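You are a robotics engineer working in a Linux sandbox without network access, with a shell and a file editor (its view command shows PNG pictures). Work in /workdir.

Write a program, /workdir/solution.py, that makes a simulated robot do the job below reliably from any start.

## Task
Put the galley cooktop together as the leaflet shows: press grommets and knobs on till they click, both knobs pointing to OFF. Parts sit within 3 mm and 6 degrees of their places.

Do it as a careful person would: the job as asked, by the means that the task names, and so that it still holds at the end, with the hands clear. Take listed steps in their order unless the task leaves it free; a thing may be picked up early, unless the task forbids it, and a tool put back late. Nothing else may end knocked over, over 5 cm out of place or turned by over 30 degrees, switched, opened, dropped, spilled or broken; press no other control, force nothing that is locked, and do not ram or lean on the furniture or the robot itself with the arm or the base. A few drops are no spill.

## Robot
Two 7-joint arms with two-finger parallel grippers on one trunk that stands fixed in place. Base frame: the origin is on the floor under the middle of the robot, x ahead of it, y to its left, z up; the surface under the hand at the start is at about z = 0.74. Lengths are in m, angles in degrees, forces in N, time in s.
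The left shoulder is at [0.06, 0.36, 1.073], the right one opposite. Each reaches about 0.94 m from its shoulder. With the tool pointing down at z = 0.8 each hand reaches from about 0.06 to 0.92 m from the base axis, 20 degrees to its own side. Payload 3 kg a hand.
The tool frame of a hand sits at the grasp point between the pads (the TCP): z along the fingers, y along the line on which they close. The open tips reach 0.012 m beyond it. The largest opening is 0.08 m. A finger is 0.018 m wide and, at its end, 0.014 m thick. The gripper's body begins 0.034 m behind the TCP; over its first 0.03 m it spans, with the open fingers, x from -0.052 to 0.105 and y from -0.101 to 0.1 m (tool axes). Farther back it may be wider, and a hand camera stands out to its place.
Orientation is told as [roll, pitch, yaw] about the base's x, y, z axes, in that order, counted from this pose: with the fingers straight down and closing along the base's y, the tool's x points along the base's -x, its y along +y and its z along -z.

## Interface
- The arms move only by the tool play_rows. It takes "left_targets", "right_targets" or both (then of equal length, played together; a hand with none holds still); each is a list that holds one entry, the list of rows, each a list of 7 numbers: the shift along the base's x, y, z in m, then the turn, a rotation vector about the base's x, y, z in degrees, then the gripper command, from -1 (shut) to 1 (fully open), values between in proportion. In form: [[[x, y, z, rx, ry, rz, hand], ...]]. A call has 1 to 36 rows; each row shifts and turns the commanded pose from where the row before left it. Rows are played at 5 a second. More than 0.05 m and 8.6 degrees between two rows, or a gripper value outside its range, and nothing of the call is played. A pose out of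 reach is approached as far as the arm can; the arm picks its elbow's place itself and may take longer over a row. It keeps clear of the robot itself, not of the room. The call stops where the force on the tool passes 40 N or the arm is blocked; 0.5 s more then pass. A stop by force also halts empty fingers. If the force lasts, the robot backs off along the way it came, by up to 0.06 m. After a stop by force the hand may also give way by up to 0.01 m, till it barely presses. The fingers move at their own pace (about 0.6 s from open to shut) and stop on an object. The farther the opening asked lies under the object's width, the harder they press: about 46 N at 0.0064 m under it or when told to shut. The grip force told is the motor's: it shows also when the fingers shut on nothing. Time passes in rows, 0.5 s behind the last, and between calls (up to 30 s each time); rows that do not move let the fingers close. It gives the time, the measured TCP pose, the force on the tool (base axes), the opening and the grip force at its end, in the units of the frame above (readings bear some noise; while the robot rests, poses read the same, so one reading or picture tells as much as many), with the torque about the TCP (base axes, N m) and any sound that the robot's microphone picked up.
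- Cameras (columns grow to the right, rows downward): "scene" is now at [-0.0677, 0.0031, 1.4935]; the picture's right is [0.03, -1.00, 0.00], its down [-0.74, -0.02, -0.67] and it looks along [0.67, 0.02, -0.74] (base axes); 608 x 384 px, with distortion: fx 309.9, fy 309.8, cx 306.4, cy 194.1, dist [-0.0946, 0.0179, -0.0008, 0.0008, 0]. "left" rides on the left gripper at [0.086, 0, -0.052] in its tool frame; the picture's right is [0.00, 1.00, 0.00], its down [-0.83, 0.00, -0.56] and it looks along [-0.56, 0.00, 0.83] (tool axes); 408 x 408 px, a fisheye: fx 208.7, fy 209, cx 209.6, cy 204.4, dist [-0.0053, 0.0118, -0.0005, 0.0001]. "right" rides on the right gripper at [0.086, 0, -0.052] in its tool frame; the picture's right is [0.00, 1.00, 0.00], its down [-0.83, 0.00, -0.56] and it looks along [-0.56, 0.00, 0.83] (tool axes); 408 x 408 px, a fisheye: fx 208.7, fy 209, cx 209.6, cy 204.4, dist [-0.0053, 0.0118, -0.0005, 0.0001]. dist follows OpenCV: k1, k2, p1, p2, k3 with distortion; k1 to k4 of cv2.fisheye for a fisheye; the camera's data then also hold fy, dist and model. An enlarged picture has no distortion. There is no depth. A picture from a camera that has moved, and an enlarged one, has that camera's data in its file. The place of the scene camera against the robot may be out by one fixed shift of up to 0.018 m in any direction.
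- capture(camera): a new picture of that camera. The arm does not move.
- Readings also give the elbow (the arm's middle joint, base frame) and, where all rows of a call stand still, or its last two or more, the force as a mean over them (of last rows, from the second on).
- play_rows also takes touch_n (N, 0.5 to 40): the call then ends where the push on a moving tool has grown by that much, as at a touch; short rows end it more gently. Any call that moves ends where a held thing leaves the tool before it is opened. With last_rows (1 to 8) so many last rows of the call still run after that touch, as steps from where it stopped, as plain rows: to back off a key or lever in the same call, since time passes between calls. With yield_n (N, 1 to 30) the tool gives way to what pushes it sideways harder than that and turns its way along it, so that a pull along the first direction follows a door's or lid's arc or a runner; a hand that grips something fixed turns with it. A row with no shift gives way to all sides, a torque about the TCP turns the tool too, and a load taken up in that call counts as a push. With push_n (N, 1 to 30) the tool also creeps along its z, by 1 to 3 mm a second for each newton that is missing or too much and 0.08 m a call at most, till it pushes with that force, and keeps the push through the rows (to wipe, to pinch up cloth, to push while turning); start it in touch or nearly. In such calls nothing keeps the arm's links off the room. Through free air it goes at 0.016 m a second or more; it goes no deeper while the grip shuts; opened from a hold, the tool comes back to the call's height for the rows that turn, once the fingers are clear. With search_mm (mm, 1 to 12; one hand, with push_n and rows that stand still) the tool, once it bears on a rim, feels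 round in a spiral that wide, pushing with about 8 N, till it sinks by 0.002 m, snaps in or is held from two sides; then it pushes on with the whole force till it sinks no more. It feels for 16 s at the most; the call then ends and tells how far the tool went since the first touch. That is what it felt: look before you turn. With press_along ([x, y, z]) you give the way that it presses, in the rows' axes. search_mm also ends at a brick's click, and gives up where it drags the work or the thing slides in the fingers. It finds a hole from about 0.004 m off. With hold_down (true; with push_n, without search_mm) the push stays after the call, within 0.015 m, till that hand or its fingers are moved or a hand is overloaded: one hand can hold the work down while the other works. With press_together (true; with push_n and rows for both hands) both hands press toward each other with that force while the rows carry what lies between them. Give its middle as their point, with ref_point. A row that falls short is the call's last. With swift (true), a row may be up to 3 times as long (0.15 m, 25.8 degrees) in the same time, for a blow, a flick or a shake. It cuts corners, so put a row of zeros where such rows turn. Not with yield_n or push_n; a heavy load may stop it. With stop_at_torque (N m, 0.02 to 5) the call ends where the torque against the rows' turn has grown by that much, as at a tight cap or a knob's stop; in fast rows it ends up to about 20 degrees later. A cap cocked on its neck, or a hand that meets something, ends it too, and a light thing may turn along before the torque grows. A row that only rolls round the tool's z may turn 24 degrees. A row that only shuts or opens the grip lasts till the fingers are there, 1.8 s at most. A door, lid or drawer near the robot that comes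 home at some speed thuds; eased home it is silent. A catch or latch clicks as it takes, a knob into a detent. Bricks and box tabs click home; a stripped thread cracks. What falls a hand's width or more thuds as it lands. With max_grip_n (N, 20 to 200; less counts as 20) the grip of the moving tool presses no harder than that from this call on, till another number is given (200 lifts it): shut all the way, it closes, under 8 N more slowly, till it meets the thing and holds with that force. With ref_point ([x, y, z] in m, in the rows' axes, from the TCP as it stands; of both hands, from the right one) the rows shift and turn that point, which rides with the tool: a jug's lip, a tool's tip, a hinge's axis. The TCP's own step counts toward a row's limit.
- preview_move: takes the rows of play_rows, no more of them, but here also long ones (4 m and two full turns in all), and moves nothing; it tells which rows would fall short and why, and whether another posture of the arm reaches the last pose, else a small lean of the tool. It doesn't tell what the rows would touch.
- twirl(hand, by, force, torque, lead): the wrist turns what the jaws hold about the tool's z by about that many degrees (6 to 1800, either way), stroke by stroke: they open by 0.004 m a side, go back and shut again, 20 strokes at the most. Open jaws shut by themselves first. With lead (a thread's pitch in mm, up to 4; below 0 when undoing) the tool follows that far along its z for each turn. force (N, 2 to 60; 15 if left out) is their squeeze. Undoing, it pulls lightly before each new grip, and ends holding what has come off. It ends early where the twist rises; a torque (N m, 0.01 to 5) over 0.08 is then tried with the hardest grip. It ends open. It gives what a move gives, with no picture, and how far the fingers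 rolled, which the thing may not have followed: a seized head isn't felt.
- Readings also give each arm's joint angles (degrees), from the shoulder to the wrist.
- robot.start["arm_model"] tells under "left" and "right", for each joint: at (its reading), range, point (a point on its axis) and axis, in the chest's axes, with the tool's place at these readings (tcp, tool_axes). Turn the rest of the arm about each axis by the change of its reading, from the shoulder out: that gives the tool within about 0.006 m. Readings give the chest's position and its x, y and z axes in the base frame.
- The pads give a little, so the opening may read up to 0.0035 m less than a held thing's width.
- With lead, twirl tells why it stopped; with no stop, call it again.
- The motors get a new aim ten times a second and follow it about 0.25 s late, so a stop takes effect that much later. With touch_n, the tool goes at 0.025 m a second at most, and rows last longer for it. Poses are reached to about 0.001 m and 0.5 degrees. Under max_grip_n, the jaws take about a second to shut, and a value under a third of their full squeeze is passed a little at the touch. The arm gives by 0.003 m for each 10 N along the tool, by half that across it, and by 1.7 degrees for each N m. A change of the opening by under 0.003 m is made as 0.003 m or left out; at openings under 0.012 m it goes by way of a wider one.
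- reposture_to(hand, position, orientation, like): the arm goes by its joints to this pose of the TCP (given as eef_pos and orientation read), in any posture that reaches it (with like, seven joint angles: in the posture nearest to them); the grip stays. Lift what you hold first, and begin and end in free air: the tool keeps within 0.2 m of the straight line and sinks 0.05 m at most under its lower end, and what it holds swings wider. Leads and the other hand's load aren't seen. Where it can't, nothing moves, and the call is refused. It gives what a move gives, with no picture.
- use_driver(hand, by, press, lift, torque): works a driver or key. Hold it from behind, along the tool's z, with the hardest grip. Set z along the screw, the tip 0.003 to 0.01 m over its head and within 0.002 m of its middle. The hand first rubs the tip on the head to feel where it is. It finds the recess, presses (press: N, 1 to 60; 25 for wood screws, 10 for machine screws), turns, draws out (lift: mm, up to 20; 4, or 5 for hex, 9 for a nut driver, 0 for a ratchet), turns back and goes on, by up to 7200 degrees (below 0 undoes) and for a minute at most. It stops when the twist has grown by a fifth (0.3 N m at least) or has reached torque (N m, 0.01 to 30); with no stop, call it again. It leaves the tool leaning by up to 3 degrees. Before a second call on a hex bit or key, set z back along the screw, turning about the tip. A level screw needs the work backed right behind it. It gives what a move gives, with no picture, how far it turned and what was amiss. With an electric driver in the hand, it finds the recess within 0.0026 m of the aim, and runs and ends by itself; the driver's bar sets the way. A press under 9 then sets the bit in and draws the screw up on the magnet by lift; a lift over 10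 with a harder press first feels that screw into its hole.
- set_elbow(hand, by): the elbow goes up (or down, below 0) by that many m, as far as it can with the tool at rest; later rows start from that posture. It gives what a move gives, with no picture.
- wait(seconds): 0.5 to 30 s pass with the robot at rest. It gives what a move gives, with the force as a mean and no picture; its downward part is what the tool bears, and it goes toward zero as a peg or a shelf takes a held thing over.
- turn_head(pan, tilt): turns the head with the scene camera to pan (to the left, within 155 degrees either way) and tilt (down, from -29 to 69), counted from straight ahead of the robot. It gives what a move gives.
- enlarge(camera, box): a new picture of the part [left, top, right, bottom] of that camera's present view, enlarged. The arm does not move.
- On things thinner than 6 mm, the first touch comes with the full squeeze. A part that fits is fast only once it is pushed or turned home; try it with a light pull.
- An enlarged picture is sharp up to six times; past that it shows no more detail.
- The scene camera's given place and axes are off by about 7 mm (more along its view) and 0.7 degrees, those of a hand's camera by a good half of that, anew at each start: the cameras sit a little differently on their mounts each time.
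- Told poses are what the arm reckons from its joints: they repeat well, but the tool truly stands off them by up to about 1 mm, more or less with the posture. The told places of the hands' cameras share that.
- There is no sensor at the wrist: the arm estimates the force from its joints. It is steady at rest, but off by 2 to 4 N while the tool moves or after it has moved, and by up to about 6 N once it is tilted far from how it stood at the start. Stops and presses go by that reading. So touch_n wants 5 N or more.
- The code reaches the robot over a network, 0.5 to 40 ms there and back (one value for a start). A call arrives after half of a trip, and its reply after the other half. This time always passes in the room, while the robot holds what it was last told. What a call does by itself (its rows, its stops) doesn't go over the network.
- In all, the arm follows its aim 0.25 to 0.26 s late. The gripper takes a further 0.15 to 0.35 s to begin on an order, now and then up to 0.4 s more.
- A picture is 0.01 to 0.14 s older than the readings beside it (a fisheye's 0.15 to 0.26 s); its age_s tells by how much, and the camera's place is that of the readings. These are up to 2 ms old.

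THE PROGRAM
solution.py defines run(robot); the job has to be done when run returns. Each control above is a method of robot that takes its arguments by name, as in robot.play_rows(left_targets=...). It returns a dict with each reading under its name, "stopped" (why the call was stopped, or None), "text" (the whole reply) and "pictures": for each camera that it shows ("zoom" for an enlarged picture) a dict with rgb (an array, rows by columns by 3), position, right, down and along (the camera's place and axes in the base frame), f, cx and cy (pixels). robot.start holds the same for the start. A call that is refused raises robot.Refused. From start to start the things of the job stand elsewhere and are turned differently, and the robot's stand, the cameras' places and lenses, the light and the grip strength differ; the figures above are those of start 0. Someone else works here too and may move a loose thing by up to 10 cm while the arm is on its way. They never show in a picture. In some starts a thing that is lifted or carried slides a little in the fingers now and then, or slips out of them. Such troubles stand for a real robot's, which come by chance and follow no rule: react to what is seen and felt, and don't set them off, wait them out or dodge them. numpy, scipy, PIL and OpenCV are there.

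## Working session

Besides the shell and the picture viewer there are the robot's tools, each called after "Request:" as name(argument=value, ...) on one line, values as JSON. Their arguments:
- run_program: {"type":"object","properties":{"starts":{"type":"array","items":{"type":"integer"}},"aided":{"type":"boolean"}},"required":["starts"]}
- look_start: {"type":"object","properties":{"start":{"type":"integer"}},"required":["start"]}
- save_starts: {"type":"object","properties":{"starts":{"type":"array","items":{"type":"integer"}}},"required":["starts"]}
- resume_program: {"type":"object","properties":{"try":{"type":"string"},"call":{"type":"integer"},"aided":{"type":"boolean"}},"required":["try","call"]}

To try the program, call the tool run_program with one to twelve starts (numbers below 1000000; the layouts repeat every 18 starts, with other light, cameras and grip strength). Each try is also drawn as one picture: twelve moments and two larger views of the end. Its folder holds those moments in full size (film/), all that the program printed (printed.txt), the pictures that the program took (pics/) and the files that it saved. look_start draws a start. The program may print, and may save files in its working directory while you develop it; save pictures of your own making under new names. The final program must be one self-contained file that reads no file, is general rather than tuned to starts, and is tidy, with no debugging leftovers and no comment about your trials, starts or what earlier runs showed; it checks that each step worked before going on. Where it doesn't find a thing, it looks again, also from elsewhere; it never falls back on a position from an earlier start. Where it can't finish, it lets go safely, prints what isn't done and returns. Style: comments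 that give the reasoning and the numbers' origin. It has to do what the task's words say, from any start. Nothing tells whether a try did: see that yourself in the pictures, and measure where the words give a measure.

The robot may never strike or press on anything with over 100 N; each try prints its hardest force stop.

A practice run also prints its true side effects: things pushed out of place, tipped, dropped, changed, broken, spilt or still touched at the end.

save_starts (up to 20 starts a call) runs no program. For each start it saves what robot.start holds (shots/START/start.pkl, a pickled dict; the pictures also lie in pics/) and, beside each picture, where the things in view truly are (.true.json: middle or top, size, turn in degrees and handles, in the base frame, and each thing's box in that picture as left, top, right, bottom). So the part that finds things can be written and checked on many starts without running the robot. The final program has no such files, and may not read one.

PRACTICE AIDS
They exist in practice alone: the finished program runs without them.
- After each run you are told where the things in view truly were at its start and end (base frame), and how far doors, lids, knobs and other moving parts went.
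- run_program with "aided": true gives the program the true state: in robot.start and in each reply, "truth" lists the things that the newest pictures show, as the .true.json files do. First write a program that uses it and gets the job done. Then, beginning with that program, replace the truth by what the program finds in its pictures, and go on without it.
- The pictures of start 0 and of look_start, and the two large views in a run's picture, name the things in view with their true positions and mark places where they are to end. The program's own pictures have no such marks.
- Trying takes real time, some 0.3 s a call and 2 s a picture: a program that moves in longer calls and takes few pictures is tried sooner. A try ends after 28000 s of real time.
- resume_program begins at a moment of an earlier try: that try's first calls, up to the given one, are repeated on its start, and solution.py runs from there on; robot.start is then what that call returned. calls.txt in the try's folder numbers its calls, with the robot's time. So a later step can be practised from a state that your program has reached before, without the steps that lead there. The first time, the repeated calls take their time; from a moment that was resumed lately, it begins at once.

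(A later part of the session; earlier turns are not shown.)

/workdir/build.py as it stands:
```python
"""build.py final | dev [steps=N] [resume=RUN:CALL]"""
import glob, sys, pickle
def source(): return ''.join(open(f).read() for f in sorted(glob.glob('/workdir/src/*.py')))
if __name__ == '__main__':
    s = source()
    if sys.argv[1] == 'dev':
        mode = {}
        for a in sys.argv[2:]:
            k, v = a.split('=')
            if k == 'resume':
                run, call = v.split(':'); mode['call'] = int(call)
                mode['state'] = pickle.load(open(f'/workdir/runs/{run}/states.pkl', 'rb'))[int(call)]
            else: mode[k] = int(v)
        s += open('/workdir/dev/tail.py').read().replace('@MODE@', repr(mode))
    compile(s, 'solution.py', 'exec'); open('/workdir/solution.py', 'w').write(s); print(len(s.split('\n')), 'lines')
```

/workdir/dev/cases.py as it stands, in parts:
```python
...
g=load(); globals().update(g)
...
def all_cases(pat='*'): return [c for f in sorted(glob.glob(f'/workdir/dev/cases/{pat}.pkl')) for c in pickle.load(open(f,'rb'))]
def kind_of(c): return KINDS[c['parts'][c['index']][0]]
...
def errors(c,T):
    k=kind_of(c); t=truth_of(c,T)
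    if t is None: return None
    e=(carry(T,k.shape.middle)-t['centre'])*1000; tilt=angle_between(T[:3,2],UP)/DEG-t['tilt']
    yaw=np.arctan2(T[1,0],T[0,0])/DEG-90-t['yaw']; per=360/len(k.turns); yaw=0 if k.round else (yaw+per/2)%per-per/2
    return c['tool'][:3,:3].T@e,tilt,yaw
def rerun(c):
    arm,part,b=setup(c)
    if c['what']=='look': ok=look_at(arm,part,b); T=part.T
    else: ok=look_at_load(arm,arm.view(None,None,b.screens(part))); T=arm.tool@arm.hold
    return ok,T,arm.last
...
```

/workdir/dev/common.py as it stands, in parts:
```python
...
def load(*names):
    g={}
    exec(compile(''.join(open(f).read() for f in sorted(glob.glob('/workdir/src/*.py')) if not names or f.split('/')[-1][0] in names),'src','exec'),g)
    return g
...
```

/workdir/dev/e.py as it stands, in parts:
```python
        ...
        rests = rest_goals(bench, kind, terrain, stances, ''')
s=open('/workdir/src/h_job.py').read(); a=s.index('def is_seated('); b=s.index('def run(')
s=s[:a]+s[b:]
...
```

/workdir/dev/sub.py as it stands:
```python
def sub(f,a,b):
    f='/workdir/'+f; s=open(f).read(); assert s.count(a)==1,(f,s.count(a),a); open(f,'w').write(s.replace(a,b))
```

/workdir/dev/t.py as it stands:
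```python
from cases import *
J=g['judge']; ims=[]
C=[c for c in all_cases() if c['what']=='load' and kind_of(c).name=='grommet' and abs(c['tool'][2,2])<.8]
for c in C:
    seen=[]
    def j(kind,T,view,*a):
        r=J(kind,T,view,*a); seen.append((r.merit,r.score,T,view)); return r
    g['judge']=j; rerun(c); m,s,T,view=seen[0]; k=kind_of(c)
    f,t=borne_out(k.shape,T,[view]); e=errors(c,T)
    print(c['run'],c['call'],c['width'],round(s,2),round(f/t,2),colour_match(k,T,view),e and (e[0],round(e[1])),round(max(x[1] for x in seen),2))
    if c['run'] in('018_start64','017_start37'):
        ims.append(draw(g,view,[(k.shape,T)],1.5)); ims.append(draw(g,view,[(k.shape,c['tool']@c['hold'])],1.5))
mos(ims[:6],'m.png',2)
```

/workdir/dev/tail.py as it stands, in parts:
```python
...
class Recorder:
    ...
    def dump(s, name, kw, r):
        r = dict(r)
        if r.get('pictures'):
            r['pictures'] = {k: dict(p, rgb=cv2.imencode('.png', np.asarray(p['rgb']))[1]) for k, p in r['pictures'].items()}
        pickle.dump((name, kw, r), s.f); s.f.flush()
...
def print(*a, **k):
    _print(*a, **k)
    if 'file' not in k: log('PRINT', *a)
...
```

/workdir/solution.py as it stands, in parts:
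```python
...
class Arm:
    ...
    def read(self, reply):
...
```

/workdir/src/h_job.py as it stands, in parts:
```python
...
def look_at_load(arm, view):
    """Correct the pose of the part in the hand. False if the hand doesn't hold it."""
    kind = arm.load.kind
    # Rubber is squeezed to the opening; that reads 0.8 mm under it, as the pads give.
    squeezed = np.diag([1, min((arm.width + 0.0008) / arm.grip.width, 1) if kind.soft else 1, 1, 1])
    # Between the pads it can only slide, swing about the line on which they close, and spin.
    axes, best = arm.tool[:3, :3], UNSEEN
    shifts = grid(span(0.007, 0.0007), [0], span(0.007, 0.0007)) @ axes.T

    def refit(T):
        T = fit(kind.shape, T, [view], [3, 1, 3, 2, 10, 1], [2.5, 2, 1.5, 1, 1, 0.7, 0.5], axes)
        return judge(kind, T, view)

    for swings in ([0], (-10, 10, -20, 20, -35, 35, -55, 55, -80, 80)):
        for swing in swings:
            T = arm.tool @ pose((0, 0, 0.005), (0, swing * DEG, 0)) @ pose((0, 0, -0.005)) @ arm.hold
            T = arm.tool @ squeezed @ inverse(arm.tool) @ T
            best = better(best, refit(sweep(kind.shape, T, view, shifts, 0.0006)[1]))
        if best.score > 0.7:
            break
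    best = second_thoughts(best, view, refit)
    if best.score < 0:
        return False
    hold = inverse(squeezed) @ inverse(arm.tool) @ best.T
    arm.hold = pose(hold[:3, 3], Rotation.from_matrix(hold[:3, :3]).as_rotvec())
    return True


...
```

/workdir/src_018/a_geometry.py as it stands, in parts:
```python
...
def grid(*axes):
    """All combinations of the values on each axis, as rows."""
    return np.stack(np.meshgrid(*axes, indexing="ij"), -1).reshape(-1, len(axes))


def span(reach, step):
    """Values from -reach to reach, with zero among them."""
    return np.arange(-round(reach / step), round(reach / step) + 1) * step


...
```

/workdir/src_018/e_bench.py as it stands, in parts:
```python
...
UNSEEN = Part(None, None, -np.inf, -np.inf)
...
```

```bash
cd /workdir/dev && export OMP_NUM_THREADS=1 && cp -r ../src ../src_pre19 && python - <<'E'
from sub import sub
sub('src/h_job.py','''    # Between the pads it can only slide, swing about the line on which they close, and spin.
    axes, best = arm.tool[:3, :3], UNSEEN
    shifts = grid(span(0.007, 0.0007), [0], span(0.007, 0.0007)) @ axes.T
''','''    # Between the pads it can only slide, swing about the line on which they close, and spin.
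    # Rubber may also bulge to one side.
    axes, best = arm.tool[:3, :3], UNSEEN
    shifts = grid(span(0.007, 0.0007), span(0.0014, 0.0007) if kind.soft else [0], span(0.007, 0.0007)) @ axes.T
''')
E
time python t.py; cat low.py
```

```text
014_start36 39 0.0154 1.32 0.86 [0.9] (array([ 0.5,  1. , -1.1]), 0) 1.32
014_start36 42 0.0154 1.28 0.9 [0.9] (array([ 1.2, -0.8, -0.5]), 0) 1.28
014_start39 38 0.0156 0.86 0.85 [0.8] (array([0.7, 0.8, 0.2]), 0) 0.86
014_start39 55 0.0155 0.76 0.72 [0.9] (array([-0.1,  1.2,  0.3]), 0) 0.76
014_start41 47 0.0154 0.44 0.73 [0.8] (array([ 4.7, -0.5, -4. ]), 6) 1.26
014_start41 51 0.0154 -0.35 0.59 [0.6] (array([10.3, -1.5, -7.5]), -6) 0.19
014_start41 53 0.0154 0.1 0.75 [0.6] (array([ 3.9, -1. , -3.4]), 5) 0.96
014_start41 81 0.0143 -0.02 0.61 [0.7] (array([-2.7,  0.1,  2.8]), 7) 0.81
014_start44 119 0.0164 0.68 0.73 [0.9] (array([-0.4, -1.1,  1.3]), -1) 0.69
014_start44 121 0.0164 0.94 0.78 [0.9] (array([ 0.4,  0.6, -0.1]), 0) 0.94
014_start45 31 0.0155 0.3 0.75 [0.7] (array([-0.2,  0.7, -0.2]), 0) 0.34
014_start53 85 0.0156 0.22 0.74 [0.7] (array([-0.9, -1.6,  0.4]), 0) 0.23
016_start44 73 0.0156 1.06 0.8 [0.9] (array([ 1.5, -1.7,  1.8]), 1) 1.06
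016_start48 74 0.0146 1.1 0.75 [1.] (array([-0.8, -0. , -0.3]), 0) 1.1
017_start37 126 0.0163 1.0 0.8 [0.9] (array([-0.4, -2.1,  0.6]), 2) 1.0
017_start40 38 0.0154 1.0 0.8 [0.9] (array([-1.3,  1.5, -0.1]), 1) 1.0
018_start64 98 0.0145 1.14 0.81 [0.9] (array([-1. , -2.6,  0.5]), 1) 1.14
018_start64 203 0.0164 1.39 0.86 [1.] (array([-0.2,  0.3, -0.7]), 0) 1.39
018_start66 60 0.0155 1.37 0.86 [1.] (array([-0.5, -1. ,  1.4]), 0) 1.37
"""low.py PATTERN : the close looks with the lowest scores, term by term"""
from cases import *
from multiprocessing import Pool
import cases
C=[c for c in all_cases(sys.argv[1]) if c['what']!='drift']
J=g['judge']
def one(i):
    c=C[i]; seen=[]
    def j(kind,T,view,*a):
        r=J(kind,T,view,*a); seen.append((r.merit,r.score,T,view)); return r
    g['judge']=j
    t=time.process_time(); ok,T,view=rerun(c); t=time.process_time()-t
    k=kind_of(c); m,s,T,view=max(seen,key=lambda x:x[0])
    # also the pose with the most edges borne out
    rs=[(np.divide(*np.add(borne_out(k.shape,x[2],[view]),(0,1e-9))),x[2]) for x in seen]; r2,T2=max(rs,key=lambda x:x[0])
    f,tot=borne_out(k.shape,T,[view]); e=errors(c,T); e2=errors(c,T2)
    return s,f"{c['run']} {c['call']} {c['what']} {k.name:18} score {s:.2f} edges {f/max(tot,1e-9):.2f} col {colour_match(k,T,view)[0]:.2f} doubt {int(is_doubtful(k,T,view))} err {None if e is None else (e[0].round(1).tolist(),round(e[1]))} | best edges {r2:.2f} col {colour_match(k,T2,view)[0]:.2f} doubt {int(is_doubtful(k,T2,view))} err {None if e2 is None else (e2[0].round(1).tolist(),round(e2[1]))} {t:.1f}s"
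out=sorted(Pool(2).map(one,range(len(C))))
print(len(out))
for s,l in out[:int(sys.argv[2]) if len(sys.argv)>2 else 30]: print(l)
real	0m8.159s
user	0m7.952s
sys	0m0.260s
```

```bash
cd /workdir/dev && export OMP_NUM_THREADS=1 && cat > t2.py <<'E'
from cases import *
J=g['judge']
C=[c for c in all_cases() if c['what']=='load' and kind_of(c).name=='grommet']
out=[]
for c in C:
    seen=[]
    def j(kind,T,view,*a):
        r=J(kind,T,view,*a); seen.append((r.merit,r.score,T)); return r
    g['judge']=j; t=time.process_time(); ok,T,view=rerun(c); t=time.process_time()-t
    e=errors(c,T)
    out.append((c['run'],c['call'],ok,max(seen,key=lambda x:x[0])[1],None if e is None else e[0],None if e is None else e[1],t))
pickle.dump(out,open(sys.argv[1],'wb'))
E
python t2.py new.pkl; cp ../src/h_job.py /tmp/h_new.py; cp ../src_pre19/h_job.py ../src/h_job.py; python t2.py old.pkl; cp /tmp/h_new.py ../src/h_job.py
python - <<'E'
import pickle, numpy as np
np.set_printoptions(suppress=True,precision=1)
a,b=pickle.load(open('old.pkl','rb')),pickle.load(open('new.pkl','rb'))
print(len(a), sum(x[6] for x in a)/len(a), sum(x[6] for x in b)/len(b))
for x,y in zip(a,b):
    if abs(x[3]-y[3])>.15 or (x[4] is not None and np.linalg.norm(x[4]-y[4])>.4): print(x[:2],round(x[3],2),x[4],round(x[5]),'->',round(y[3],2),y[4],round(y[5]))
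E
```

```text
115 0.18550883899999987 0.21027924965217387
('014_start41', 47) 1.01 [-8.8 -0.6  3.3] 17 -> 1.05 [-8.6  0.1  3.2] 17
('014_start41', 49) 0.9 [-2.4 -1.3  0.3] -8 -> 0.84 [ 0.9 -1.3 -0.8] 0
('014_start41', 51) 0.77 [ 0.7 -0.8 -0.6] 0 -> 0.19 [-1.1 -0.8 -1.8] -1
('018_start64', 98) -0.82 [-0.4 -0.1 -0.6] -1 -> 1.14 [-1.  -2.9  0.5] 1
```

```bash
cd /workdir && cat src/c_kit.py
```

```text
# ---------------------------------------------------------------------------
# The kit, in mm, as measured in enlarged pictures. The cooktop's frame has its origin in the
# middle of the top plate, x from the knobs to the burners, y toward the large burner.
# ---------------------------------------------------------------------------

TABLE = -57
PLATE = (-125, 125, -170, 170, 0)           # from x to x, from y to y, top
BOARD = (-155, 175, -430, 430, -48)         # the body is clamped to this board, the rack fixed on it
RACK = (-125, 119, -407, -383, -39)
RACK_HOLES = [(x, -395) for x in (-105, -37, 31, 99)]
LARGE, SMALL = (32, 82), (32, -82)          # the burners
FOOT = 57.5                                 # a pan support's feet, from its middle in x and y
HOLES = [(x + s * FOOT, y - s * FOOT) for x, y in (LARGE, SMALL) for s in (1, -1)]
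SPINDLES = [(-86, 60), (-86, -60)]          # each with its OFF dot 28.5 further along x

FITTINGS = [(*LARGE, [(0, 33), (11, 29)], [(10.9, 14), (11, 14)]),
            (*SMALL, [(0, 26), (11, 22)], [(10.9, 10), (11, 10)]),
            *[(x, y, [(0, 8), (8.1, 8), (9, 7), (9.01, 3), (19, 3), (20, 2)], None) for x, y in SPINDLES]]
MARKS = [rectangle(*PLATE), *[ring(x, y, 0, 5.7) for x, y in HOLES],
         *[ring(x + 28.5, y, 0, 2.5) for x, y in SPINDLES]]
COOKTOP = Shape(2.5, FITTINGS, lines=MARKS)
KIT = Shape(6, FITTINGS, [((-125, -170, -10), (125, 170, 0)), ((-105, -150, -48), (105, 150, -10))],
            lines=[*MARKS, rectangle(*BOARD), rectangle(*RACK)])
# The leaflet stands behind the cooktop and leans back; its frame is at the middle of its foot.
LEAFLET = Shape(8, lines=[[(0, -210, 1), (0, 210, 1), (148, 210, 264), (148, -210, 264), (0, -210, 1)]])

TOOL_DOWN = np.diag([-1.0, 1.0, -1.0, 1.0])             # the tool's axes at orientation [0, 0, 0]
TIPS = 0.012                                            # the fingertips' reach beyond the TCP


def leaning(degrees, count):
    """Stances that lean by so much, to so many sides."""
    return products(turns_about_z(count), [pitched(degrees)])


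class Grip:
    """A way to hold a part: the width (mm) between the pads, and the tool's poses with their costs."""

    def __init__(self, width, handles, costs):
        self.width, self.handles, self.costs = width * MM, np.array(handles), np.array(costs)


def rim_grip(width, low, high, spins=1):
    """The grip on a round wall between two heights, at any lean.

    The pads meet the wall along a line. The more of it lies on them (they span 8 either way in
    the tool's x and -5 to 11 in its z), the safer the hold; 4.5 is the least that is taken.
    """
    handles, costs = [], []
    line = np.outer(np.linspace(low, high, 25), UP) * MM
    for lean, x, z in grid(np.arange(-170, 181, 10), (-6, -3, 0, 3, 6), (3, 5, 6.5, 7.5, 9, 10)):
        handle = pose(line.mean(0), (0, lean * DEG, 0)) @ TOOL_DOWN @ pose((-x * MM, 0, -z * MM))
        across, _, along = carry(inverse(handle), line).T / MM
        held = np.mean((abs(across) < 8) & (along > -5) & (along < 11)) * (high - low)
        if held >= 4.5:
            handles.append(handle)
            costs.append(0.4 * max(8 - held, 0) + (x / 5) ** 2 + 0.01 * abs(lean))
    return Grip(width, products(turns_about_z(spins), handles), np.tile(costs, spins))


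class Kind:
    """One sort of part. Its frame has the origin in the middle of its underside, as fitted.

    colour: that of its marked points, by default all of it.
    grips: the first is for fitting it, any others only for freeing or turning it.
    seats: its places.  entry: how far it sinks into one.
    stances: the attitudes from which the search for it in a picture starts, likeliest first.
    clarity: the shares of its edges that a picture must bear out for a likely and for a certain
    sighting. They differ since some edges are faint, such as black on black.
    symmetry: in how many turns about its axis it looks alike (24 stands for round).
    lying: the leans at which it stays on its side when let go.
    holed: whether it has a bezel's hole, for those that are otherwise much alike.
    """

    def __init__(self, name, colour, shape, grips, seats, entry, stances, clarity,
                 symmetry=24, lying=(90, -90), clicks=False, soft=False, marked=None, holed=None):
        self.name, self.colour, self.shape, self.grips = name, colour, shape, grips
        self.seats, self.entry = [pose(np.array(seat) * MM) for seat in seats], entry * MM
        self.stances, self.clarity, self.turns = stances, clarity, turns_about_z(symmetry)
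        # How it may be set down: upright, on its side or on its head.
        self.resting = [[pitched(0)], [pitched(lean) for lean in lying], [pitched(180)]]
        self.round, self.clicks, self.soft, self.holed = symmetry == 24, clicks, soft, holed
        self.solid, self.height = bool(shape.lathes), shape.skin[:, 2].max()
        self.marked = shape.skin[::len(shape.skin) // 80] if marked is None else np.array(marked) * MM


ROUND_STANCES = [[np.eye(4)], leaning(22, 8), [*leaning(45, 8), pitched(180)],
                 [*leaning(68, 12), *leaning(90, 12), *leaning(158, 8)]]


def crown(size, burner, radius, spigot, recess):
    shape = Shape(2, [(0, 0, [(0, spigot - 1), (1, spigot), (9, spigot), (9.01, radius), (21, radius)],
                       [(14, recess), (20, recess), (21, recess + 1)])])
    return Kind(f"{size} burner crown", "gold", shape, [rim_grip(2 * radius, 9, 21)],
                [(*burner, 2)], 9, ROUND_STANCES, (0.42, 0.54))


def disc(size, burner, radius, spigot):
    shape = Shape(2, [(0, 0, [(0, spigot - 1), (1, spigot), (5.9, spigot), (5.91, radius),
                              (13.1, radius), (15, 0)], None)])
    return Kind(f"{size} burner disc", "dark", shape, [rim_grip(2 * radius, 6, 13)],
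                [(*burner, 17)], 6, ROUND_STANCES, (0.56, 0.74), holed=False)


def grommet():
    shape = Shape(1, [(0, 0, [(0, 3.7), (0.8, 4.6), (8, 4.6), (8.01, 8.5), (18, 8.5)],
                       [(9, 3.4), (16.5, 3.4), (18, 5)])])
    stances = [[np.eye(4)], [*leaning(84, 12), *leaning(25, 6), pitched(180)],
               [*leaning(55, 10), *leaning(115, 10), *leaning(150, 6)]]
    # One that lies close by an edge is lifted clear by whichever pinch has room: across it, end to
    # end or corner to corner it measures 17 to 21. Its stem may have sunk by 13 degrees.
    pinches = grid((77, 90), np.arange(0, 360, 15), (-6, -3, 0, 3, 6), (6.5, 8.5))
    askew = [pose((0, 0, 0.011)) @ pitched(lean) @ TOOL_DOWN @ yawed(yaw * DEG) @ pose((-x * MM, 0, -z * MM))
             for lean, yaw, x, z in pinches]
    _, yaw, x, z = pinches.T
    grips = [rim_grip(17, 8, 18), Grip(18, askew, 2 * abs(np.sin(2 * yaw * DEG)) + (x / 4) ** 2 + z / 2)]
    # It tips off its head at a lean of 128 degrees, so 110 is as good as on its side.
    return Kind("grommet", "red", shape, grips, [(x, y, -8) for x, y in HOLES], 8, stances, (0.45, 0.72),
                lying=(90, -90, 110, -110), clicks=True, soft=True)


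def pan_support():
    """A square wire frame on four posts, with four fingers that rise from it and point inward."""
    quarter = [((FOOT, FOOT, 1.2), (FOOT, FOOT, 22), 2.7), ((FOOT, 3 - FOOT, 24.6), (FOOT, FOOT - 3, 24.6), 2.75),
               ((FOOT, 0, 28), (FOOT, 0, 39), 2.65), ((FOOT - 5, 0, 43.6), (18, 0, 43.6), 2.65)]
    wires = [(carry(turn, a), carry(turn, b), radius) for turn in turns_about_z(4) for a, b, radius in quarter]
    shape = Shape(3, wires=wires)
    # It is held by a finger's tip, near its weight, and with the camera outside, to see it whole.
    leans = np.array([0, -15, 15, -30, 30])
    handles = [pose((-0.029, 0, 0.0436), (0, lean * DEG, 0)) @ TOOL_DOWN @ pose((0, 0, -0.005)) for lean in leans]
    # Dropped over the plate's edge, it leans there by up to 30 degrees.
    stances = [turns_about_z(15, np.pi / 2),
               *(products(leaning(degrees, 8), turns_about_z(10, np.pi / 2)) for degrees in (12, 26))]
    return Kind("pan support", "dark", shape, [Grip(6, handles, abs(leans) / 15)],
                [(*LARGE, 0), (*SMALL, 0)], 10, stances, (0.55, 0.76), symmetry=4,
                marked=np.vstack([points for points, _, _ in shape.wires])[::3] / MM)


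BEZEL_HOLE = Shape(1.5, lines=[ring(0, 0, -0.5, 8.5)])  # from the top's middle


def bezel():
    shape = Shape(2, [(0, 0, [(0, 22), (7, 22), (8, 21)], [(0, 8.5), (8, 8.5)])])
    stances = [*ROUND_STANCES[:2], leaning(45, 8), [*leaning(68, 12), *leaning(89, 12)]]
    return Kind("bezel", "dark", shape, [rim_grip(44, 0, 7.5)], [(x, y, 0) for x, y in SPINDLES], 9,
                stances, (0.58, 0.75), marked=np.vstack([ring(0, 0, z, 15)[::2] for z in (0, 8)]), holed=True)


def knob():
    """A skirt with a fin on it. The fin's red stripe points along x, which is OFF when seated."""
    # The fin is 26 high, but its edges are rounded and show a millimetre lower.
    fin = [rectangle(-15.6, 15.6, -5.9, 5.9, 25), rectangle(2, 14.7, -1.65, 1.65, 26),
           *[[(x, y, 14), (x, y, 25)] for x, y in grid((-15.6, 15.6), (-5.9, 5.9))]]
    shape = Shape(1.5, [(0, 0, [(0, 17), (12, 17), (13, 16)], None)],
                  [((-15.6, -5.9, 12), (15.6, 5.9, 25))], lines=fin)
    # Held by its fin it points just where the hand does. The fingertips stay 2 over the skirt.
    leans = np.tile(span(30, 10), 2)
    by_fin = [pose((0, 0, 0.015 + 0.009 * abs(np.sin(lean * DEG))), (0, lean * DEG, 0)) @ TOOL_DOWN
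              @ pose((0, 0, -TIPS)) for lean in span(30, 10)]
    grips = [Grip(12, products(turns_about_z(2), by_fin), abs(leans) / 20), rim_grip(34, 0, 12, spins=24)]
    stances = [turns_about_z(18), products(leaning(24, 6), turns_about_z(12)),
               products([*leaning(55, 10), *leaning(95, 12)], turns_about_z(8))]
    return Kind("knob", "red", shape, grips, [(x, y, 9) for x, y in SPINDLES], 11, stances, (0.5, 0.66),
                symmetry=1, clicks=True, marked=[(x, 0, 26) for x in range(4, 14)])


CROWNS = [crown("large", LARGE, 29, 12.5, 18), crown("small", SMALL, 22, 8.5, 13)]
# The leaflet's steps 2 to 7; its step 1 is the body, which already stands on the board.
STEPS = [[grommet()], CROWNS, [disc("large", LARGE, 29, 17.5), disc("small", SMALL, 22, 12.5)],
         [pan_support()], [bezel()], [knob()]]
KINDS = [kind for step in STEPS for kind in step]
```

```bash
cd /workdir && cat src/f_arm.py
```

```text
# ---------------------------------------------------------------------------
# The hands and arms
# ---------------------------------------------------------------------------

class Trouble(Exception):
    """A step didn't work out; the job may still be saved by another attempt."""


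def paired(boxes, opening):
    """One finger's boxes (mm, y from its pad's face) for both fingers at this opening (m)."""
    boxes = np.array(boxes, float) + [0, opening / MM / 2, 0]
    return [*boxes, *np.sort(boxes * [1, -1, 1], axis=1)]


# The hand in the tool's frame, in mm: from the robot's description, and as one camera sees the other.
FINGERTIP = [((-9, 0, -6), (9, 14.5, 12))]
FINGER_ROOT = [((-10.5, 6, -20), (10.5, 21, -6)), ((-10.5, 0, -34), (10.5, 27, -20))]
PALM = ((-22, -101, -100), (22, 101, -34))
BULK = Shape(15, lathes=[(0, 0, [(-210, 46), (-146, 46), (-145, 85), (-110, 85)], None)],
             boxes=[PALM, ((-53, -18, -82), (-28, 18, -45)),
                    ((80, -18, -64), (99, 18, -43)), ((72, -18, -86), (115, 18, -62))]).skin
CAMERA_IN_TOOL = np.array([0.086, 0, -0.052])
# The edges of a pad's black block that show in its hand's camera.
PAD_EDGES = [[(8.15, 3, 10.3), (8.15, 12, 10.3)], [(8.7, 9.55, 8), (8.7, 9.55, -4)],
             [(-8.9, 2.5, -5.4), (-8.9, 8, -5.4)], [(-8, -0.2, -5.5), (-3, -0.2, -5.5)]]


def fingers(opening):
    """Points on the fingers at this opening (m)."""
    return np.vstack([Shape(step, boxes=paired(boxes, opening)).skin
                      for step, boxes in ((5, FINGERTIP), (11, FINGER_ROOT))])


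def hand_screen(opening):
    """What of the hand blocks its camera's view, a millimetre larger so that its edges are left out."""
    boxes = np.array([PALM, *paired(FINGERTIP + FINGER_ROOT, opening)]) + [[-1], [1]]
    return Shape(40, boxes=boxes)


def pad_edges(opening):
    lines = np.array(PAD_EDGES) + [0, opening / MM / 2, 0]
    return Shape(0.7, lines=[*lines, *(lines * [1, -1, 1])])


def box_around(lens, seen):
    """The box, in a camera's raw picture, round points given in that camera's frame."""
    sideways = np.linalg.norm(seen[:, :2], axis=1, keepdims=True) + 1e-9
    if "fish" in lens["model"]:
        # Farther out the palm fills the picture, and an enlargement would be stretched thin.
        radius = np.minimum(np.arctan2(sideways, seen[:, 2:]), 42 * DEG)
    else:
        radius = np.minimum(sideways / np.maximum(seen[:, 2:], 1e-3), 1.5)
        radius = radius * (1 + lens["dist"][0] * radius ** 2 + lens["dist"][1] * radius ** 4)
    pixels = [lens["cx"], lens["cy"]] + lens["f"] * radius * seen[:, :2] / sideways
    size = np.array(lens["rgb"].shape[1::-1])
    low = np.clip(pixels.min(0), 0, size - 30)
    return [float(v) for v in (*low, *np.clip(pixels.max(0), low + 30, size))]


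class Arm:
    """One arm. Every move is reckoned from the measured pose, so errors don't add up."""

    ROW_SHIFT, ROW_TURN = 0.045, 8.2 * DEG  # a little under what one row may do
    AT_EASE = [-18, -17, -30, 130, -9, 65, -43]     # the joint angles when parked with the elbow on top

    def __init__(self, robot, side):
        self.robot, self.side = robot, side
        self.sign = 1 if side == "left" else -1
        self.shoulder = np.array([0.06, 0.36 * self.sign, 1.073])
        # Out to its side it is clear of the work, of the other arm and of the head's view.
        self.parking = pose((0.36, 0.72 * self.sign, 1.1)) @ TOOL_DOWN
        self.read(robot.start)
        self.opening = min(self.width, 0.08)
        self.lens = robot.start["pictures"][side]
        self.camera_in_tool = inverse(self.tool) @ camera_pose(self.lens)
        self.mount = None                   # known once the camera is calibrated
        # The part in the hand, its pose in the tool's frame, and the grip by which it is held.
        self.load = self.hold = self.grip = None
        self.snaps = 0
        self.shunned = []                   # poses that this arm has failed to reach

    def read(self, reply):
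        self.tool = pose(reply[f"{self.side}_eef_pos"]) @ TOOL_DOWN
        turn = Rotation.from_euler("xyz", reply[f"{self.side}_orientation"], degrees=True)
        self.tool[:3, :3] = turn.as_matrix() @ self.tool[:3, :3]
        self.joints = np.array(reply[f"{self.side}_joint angles"])
        self.width = reply[f"{self.side}_gripper_width"]
        self.squeeze = reply[f"{self.side}_grasp_force"]
        self.force = np.linalg.norm(reply[f"{self.side}_contact_force"])

    # -- moving

    def rows(self, poses, start):
        grip = self.opening / 0.04 - 1
        return [[*map(float, B[:3, 3] - A[:3, 3]), *map(float, turn_between(A, B) / DEG), float(grip)]
                for A, B in zip([start, *poses], poses)]

    def play(self, poses, **options):
        """Play one row to each pose. Returns why the robot stopped, if it did."""
        rows = self.rows(poses, self.tool)
        for first in range(0, len(rows), 36):
            reply = self.robot.play_rows(**{f"{self.side}_targets": [rows[first:first + 36]]}, **options)
            self.read(reply)
            self.snaps += any(sound in str(reply.get("heard", "")) for sound in ("snap", "click"))
            stop = reply["stopped"] or next((key for key in reply if "out of reach" in key), None)
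            if stop:
                return stop
        return None

    def line(self, start, goal, step=ROW_SHIFT):
        """Poses on the straight way to the goal, a row apart."""
        shift, turn = goal[:3, 3] - start[:3, 3], turn_between(start, goal)
        count = int(max(np.linalg.norm(shift) / step, np.linalg.norm(turn) / self.ROW_TURN)) + 1
        return [nudged(start, shift * k / count, turn * k / count) for k in range(1, count + 1)]

    def go(self, goal, step=0.02):
        """Straight to the goal; the last row is for the arm to settle."""
        return self.play([*self.line(self.tool, goal, step), goal])

    def feel(self, goal, force=7):
        """Slowly toward the goal, until the tool touches something. Returns the distance left."""
        self.play(self.line(self.tool, goal, 0.004), touch_n=force)
        return np.linalg.norm(goal[:3, 3] - self.tool[:3, 3])

    def stay(self, rows, **options):
        return self.play([self.tool] * rows, **options)

    def open_to(self, opening):
        self.opening = np.clip(opening, 0, 0.08)
        if self.stay(2):                    # a stop halts the fingers, too
            self.stay(2)

    def is_at(self, goal, distance, degrees):
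        return np.linalg.norm(goal[:3, 3] - self.tool[:3, 3]) < distance \
            and np.linalg.norm(turn_between(self.tool, goal)) < degrees * DEG

    def grips(self, grip):
        """Whether something of the grip's width is between the pads. Empty, the squeeze reads 0.1 N."""
        return abs(self.width - grip.width) < 0.004 and self.squeeze > 0.7

    def is_parked(self):
        return np.linalg.norm(self.tool[:3, 3] - self.parking[:3, 3]) < 0.05

    def unwind(self):
        """Go by the joints to the parking pose, in the posture that posture() reckons with."""
        try:
            self.read(self.robot.reposture_to(hand=self.side, position=self.parking[:3, 3].tolist(),
                                              orientation=[0, 0, 0], like=self.AT_EASE))
        except self.robot.Refused as refusal:
            print(f"The {self.side} arm keeps its posture: {refusal}")

    def would_reach(self, poses):
        """Ask the robot whether it could pass through these poses."""
        poses = poses[::-(len(poses) // 36 + 1)][::-1]
        reply = self.robot.preview_move(**{f"{self.side}_targets": [self.rows(poses, self.tool)]})
        return not any("fall short" in key for key in reply)

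    # -- what the arm can reach

    def posture(self, tools):
        """Wrist, elbow and the last three joints' angles for these poses, the elbow kept on top.

        The lengths are those of the robot's arm model: 0.327 and 0.393 m from the shoulder to
        the elbow and on to the wrist, whose axis lies 12 degrees steeper than that last line;
        from there 0.088 m across and 0.207 m along the tool to the TCP.
        """
        x, z = tools[:, :3, 0], tools[:, :3, 2]
        flange = tools[:, :3, 3] - 0.207 * z - self.shoulder
        across = unit(flange * [1, 1, 0])
        for _ in range(4):
            wrist = flange - 0.088 * across
            out = unit(wrist * [1, 1, 0])
            reach = np.linalg.norm(wrist, axis=1)
            cosine = (0.327 ** 2 + reach ** 2 - 0.393 ** 2) / (2 * 0.327 * reach)
            rise = (np.arcsin(wrist[:, 2] / reach) + np.arccos(np.clip(cosine, -1, 1)))[:, None]
            elbow = 0.327 * (np.cos(rise) * out + np.sin(rise) * UP)
            slope = np.arctan2(wrist[:, 2] - elbow[:, 2], np.sum((wrist - elbow) * out, axis=1)) - 12 * DEG
            forearm = np.cos(slope)[:, None] * out + np.sin(slope)[:, None] * UP
            level = np.cross(UP, out)
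            hinge = unit(np.cross(forearm, z))
            hinge *= np.where(np.sum(hinge * level, axis=1) < 0, -1, 1)[:, None]
            across = np.cross(z, hinge)
        twist = angle_between(hinge, level)
        bend = np.arctan2(np.sum(forearm * across, axis=1), np.sum(forearm * z, axis=1))
        roll = self.sign * np.arctan2(np.sum(np.cross(x, across) * -z, axis=1), -np.sum(x * across, axis=1))
        return wrist + self.shoulder, elbow + self.shoulder, twist, bend, wrapped(roll + 45 * DEG) - 45 * DEG

    def strain(self, tools):
        """A cost for each pose that grows toward the arm's limits, and is endless beyond them."""
        wrist, _, twist, bend, roll = self.posture(tools)
        reach = np.linalg.norm(wrist - self.shoulder, axis=1)
        tilt = angle_between(-tools[:, :3, 2], UP)
        # The wrist must stay 0.15 m ahead to clear the chest, and 0.27 m to clear the other shoulder.
        room = wrist[:, 0] - np.interp(-self.sign * wrist[:, 1], (0, 0.2), (0.15, 0.27))
        # Each term is 0 while all is easy and 1 at the limit. The wrist gets 0.21 to 0.715 m from
        # the shoulder; joint 6 bends down to -33 degrees, joint 7 turns 164 either way from -45.
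        terms = np.maximum([(reach - 0.62) / 0.085, (0.32 - reach) / 0.095, (0.04 - room) / 0.04,
                            (twist / DEG - 40) / 55, (15 - bend / DEG) / 43,
                            (abs(roll / DEG + 45) - 115) / 40, (tilt / DEG - 35) / 30], 0)
        cost = 3 * np.sum(terms ** 2, axis=0) + (tilt / (30 * DEG)) ** 2 + 0.15 * abs(roll + 20 * DEG)
        cost[terms.max(0) > 1] = np.inf
        for T in self.shunned:
            near = np.linalg.norm(tools[:, :3, 3] - T[:3, 3], axis=1) < 0.06
            cost[near & (np.sum(tools[:, :3, :3] * T[:3, :3], axis=(1, 2)) > 1 + 2 * np.cos(20 * DEG))] = np.inf
        return cost

    def swing(self, start, goal, count):
        """Poses from start to goal on an arc round the shoulder, joint 7 turning the way that is open."""
        ends, rolls = [], self.posture(np.array([start, goal]))[-1]
        # Near joint 7's ends the model may take one end for the other; the reading can't.
        if start is self.tool:
            rolls[0] = self.joints[6] * DEG
        if np.linalg.norm(turn_between(start, goal)) < 25 * DEG:
            rolls[1] = rolls[0] + wrapped(rolls[1] - rolls[0])
        for T, roll in zip((start, goal), rolls):
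            x, y, z = T[:3, 3] - self.shoulder
            lean = lean_of(-T[:3, 2])
            level = pose(turn=-lean) @ T @ TOOL_DOWN
            bearing = np.arctan2(y, x)
            expected = bearing + self.sign * roll
            yaw = expected + wrapped(np.arctan2(level[1, 0], level[0, 0]) - expected)
            ends.append([np.hypot(x, y), bearing, z, yaw, *lean])
        return np.array([pose(self.shoulder + (r * np.cos(bearing), r * np.sin(bearing), z), lean)
                         @ yawed(yaw) @ TOOL_DOWN for r, bearing, z, yaw, *lean in np.linspace(*ends, count)])

    def in_rows(self, way):
        """A finely stepped way, thinned out to poses that lie a row apart."""
        poses, last = [], way[0]
        for here, ahead in zip(way[1:], [*way[2:], None]):
            if ahead is None or len(self.line(last, ahead)) > 1:
                poses += self.line(last, here)
                last = here
        return poses

    # -- looking

    def view(self, point, radius, screens=()):
        """An enlarged picture of a ball round the point."""
        seen = carry(inverse(self.tool @ self.camera_in_tool), point)
        sides = unit(np.cross(seen, np.eye(3)[:2]))
        box = box_around(self.lens, seen + radius * np.vstack([sides, -sides]))
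        return self.enlarge(box, screens)

    def wide_view(self, screens=()):
        """The middle of the fisheye's picture, 30 degrees either way, down to the fingers."""
        reach = self.lens["f"] * 30 * DEG
        middle = np.array([self.lens["cx"], self.lens["cy"]])
        return self.enlarge([float(v) for v in (*(middle - reach), *(middle + reach))], screens)

    def enlarge(self, box, screens):
        picture = self.robot.enlarge(camera=self.side, box=box)["pictures"]["zoom"]
        mount = np.eye(4) if self.mount is None else self.mount
        return View(picture, mount, [(hand_screen(self.width), self.tool), *screens])
```

```bash
cd /workdir && python - <<'E'
p='src/a_geometry.py'
s=open(p).read()
doc='''"""Put the galley cooktop together in the leaflet's order.

Grommets, burner crowns, discs, pan supports, bezels, knobs: the head camera finds each part by
fitting a model of its edges to the picture, and a hand's camera corrects that from close by. A part
that doesn't lie upright is first set down and taken anew until it can be fitted. Over its seat, the
part in the hand and the seat are measured in one picture; then it is lowered by touch, let go and
looked at again. Grommets and knobs are pressed until they are heard to click. After any mishap the
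hands are emptied, the loose parts are looked for anew, and the step goes on from there.
"""

'''
assert not s.startswith('"""')
open(p,'w').write(doc+s)
E
python build.py final && cp -r src src_019 && awk 'length>120' solution.py | wc -l && grep -n "open(\|pickle\|truth\|imwrite\|savez" solution.py; python -m pyflakes solution.py 2>&1 | head; tail -5 solution.py
```

```text
1973 lines
0
python3.13: No module named pyflakes
        print(f"Not fitted: {', '.join(undone)}." if undone else "The cooktop is put together.")


def run(robot):
    Job(robot).work()
```

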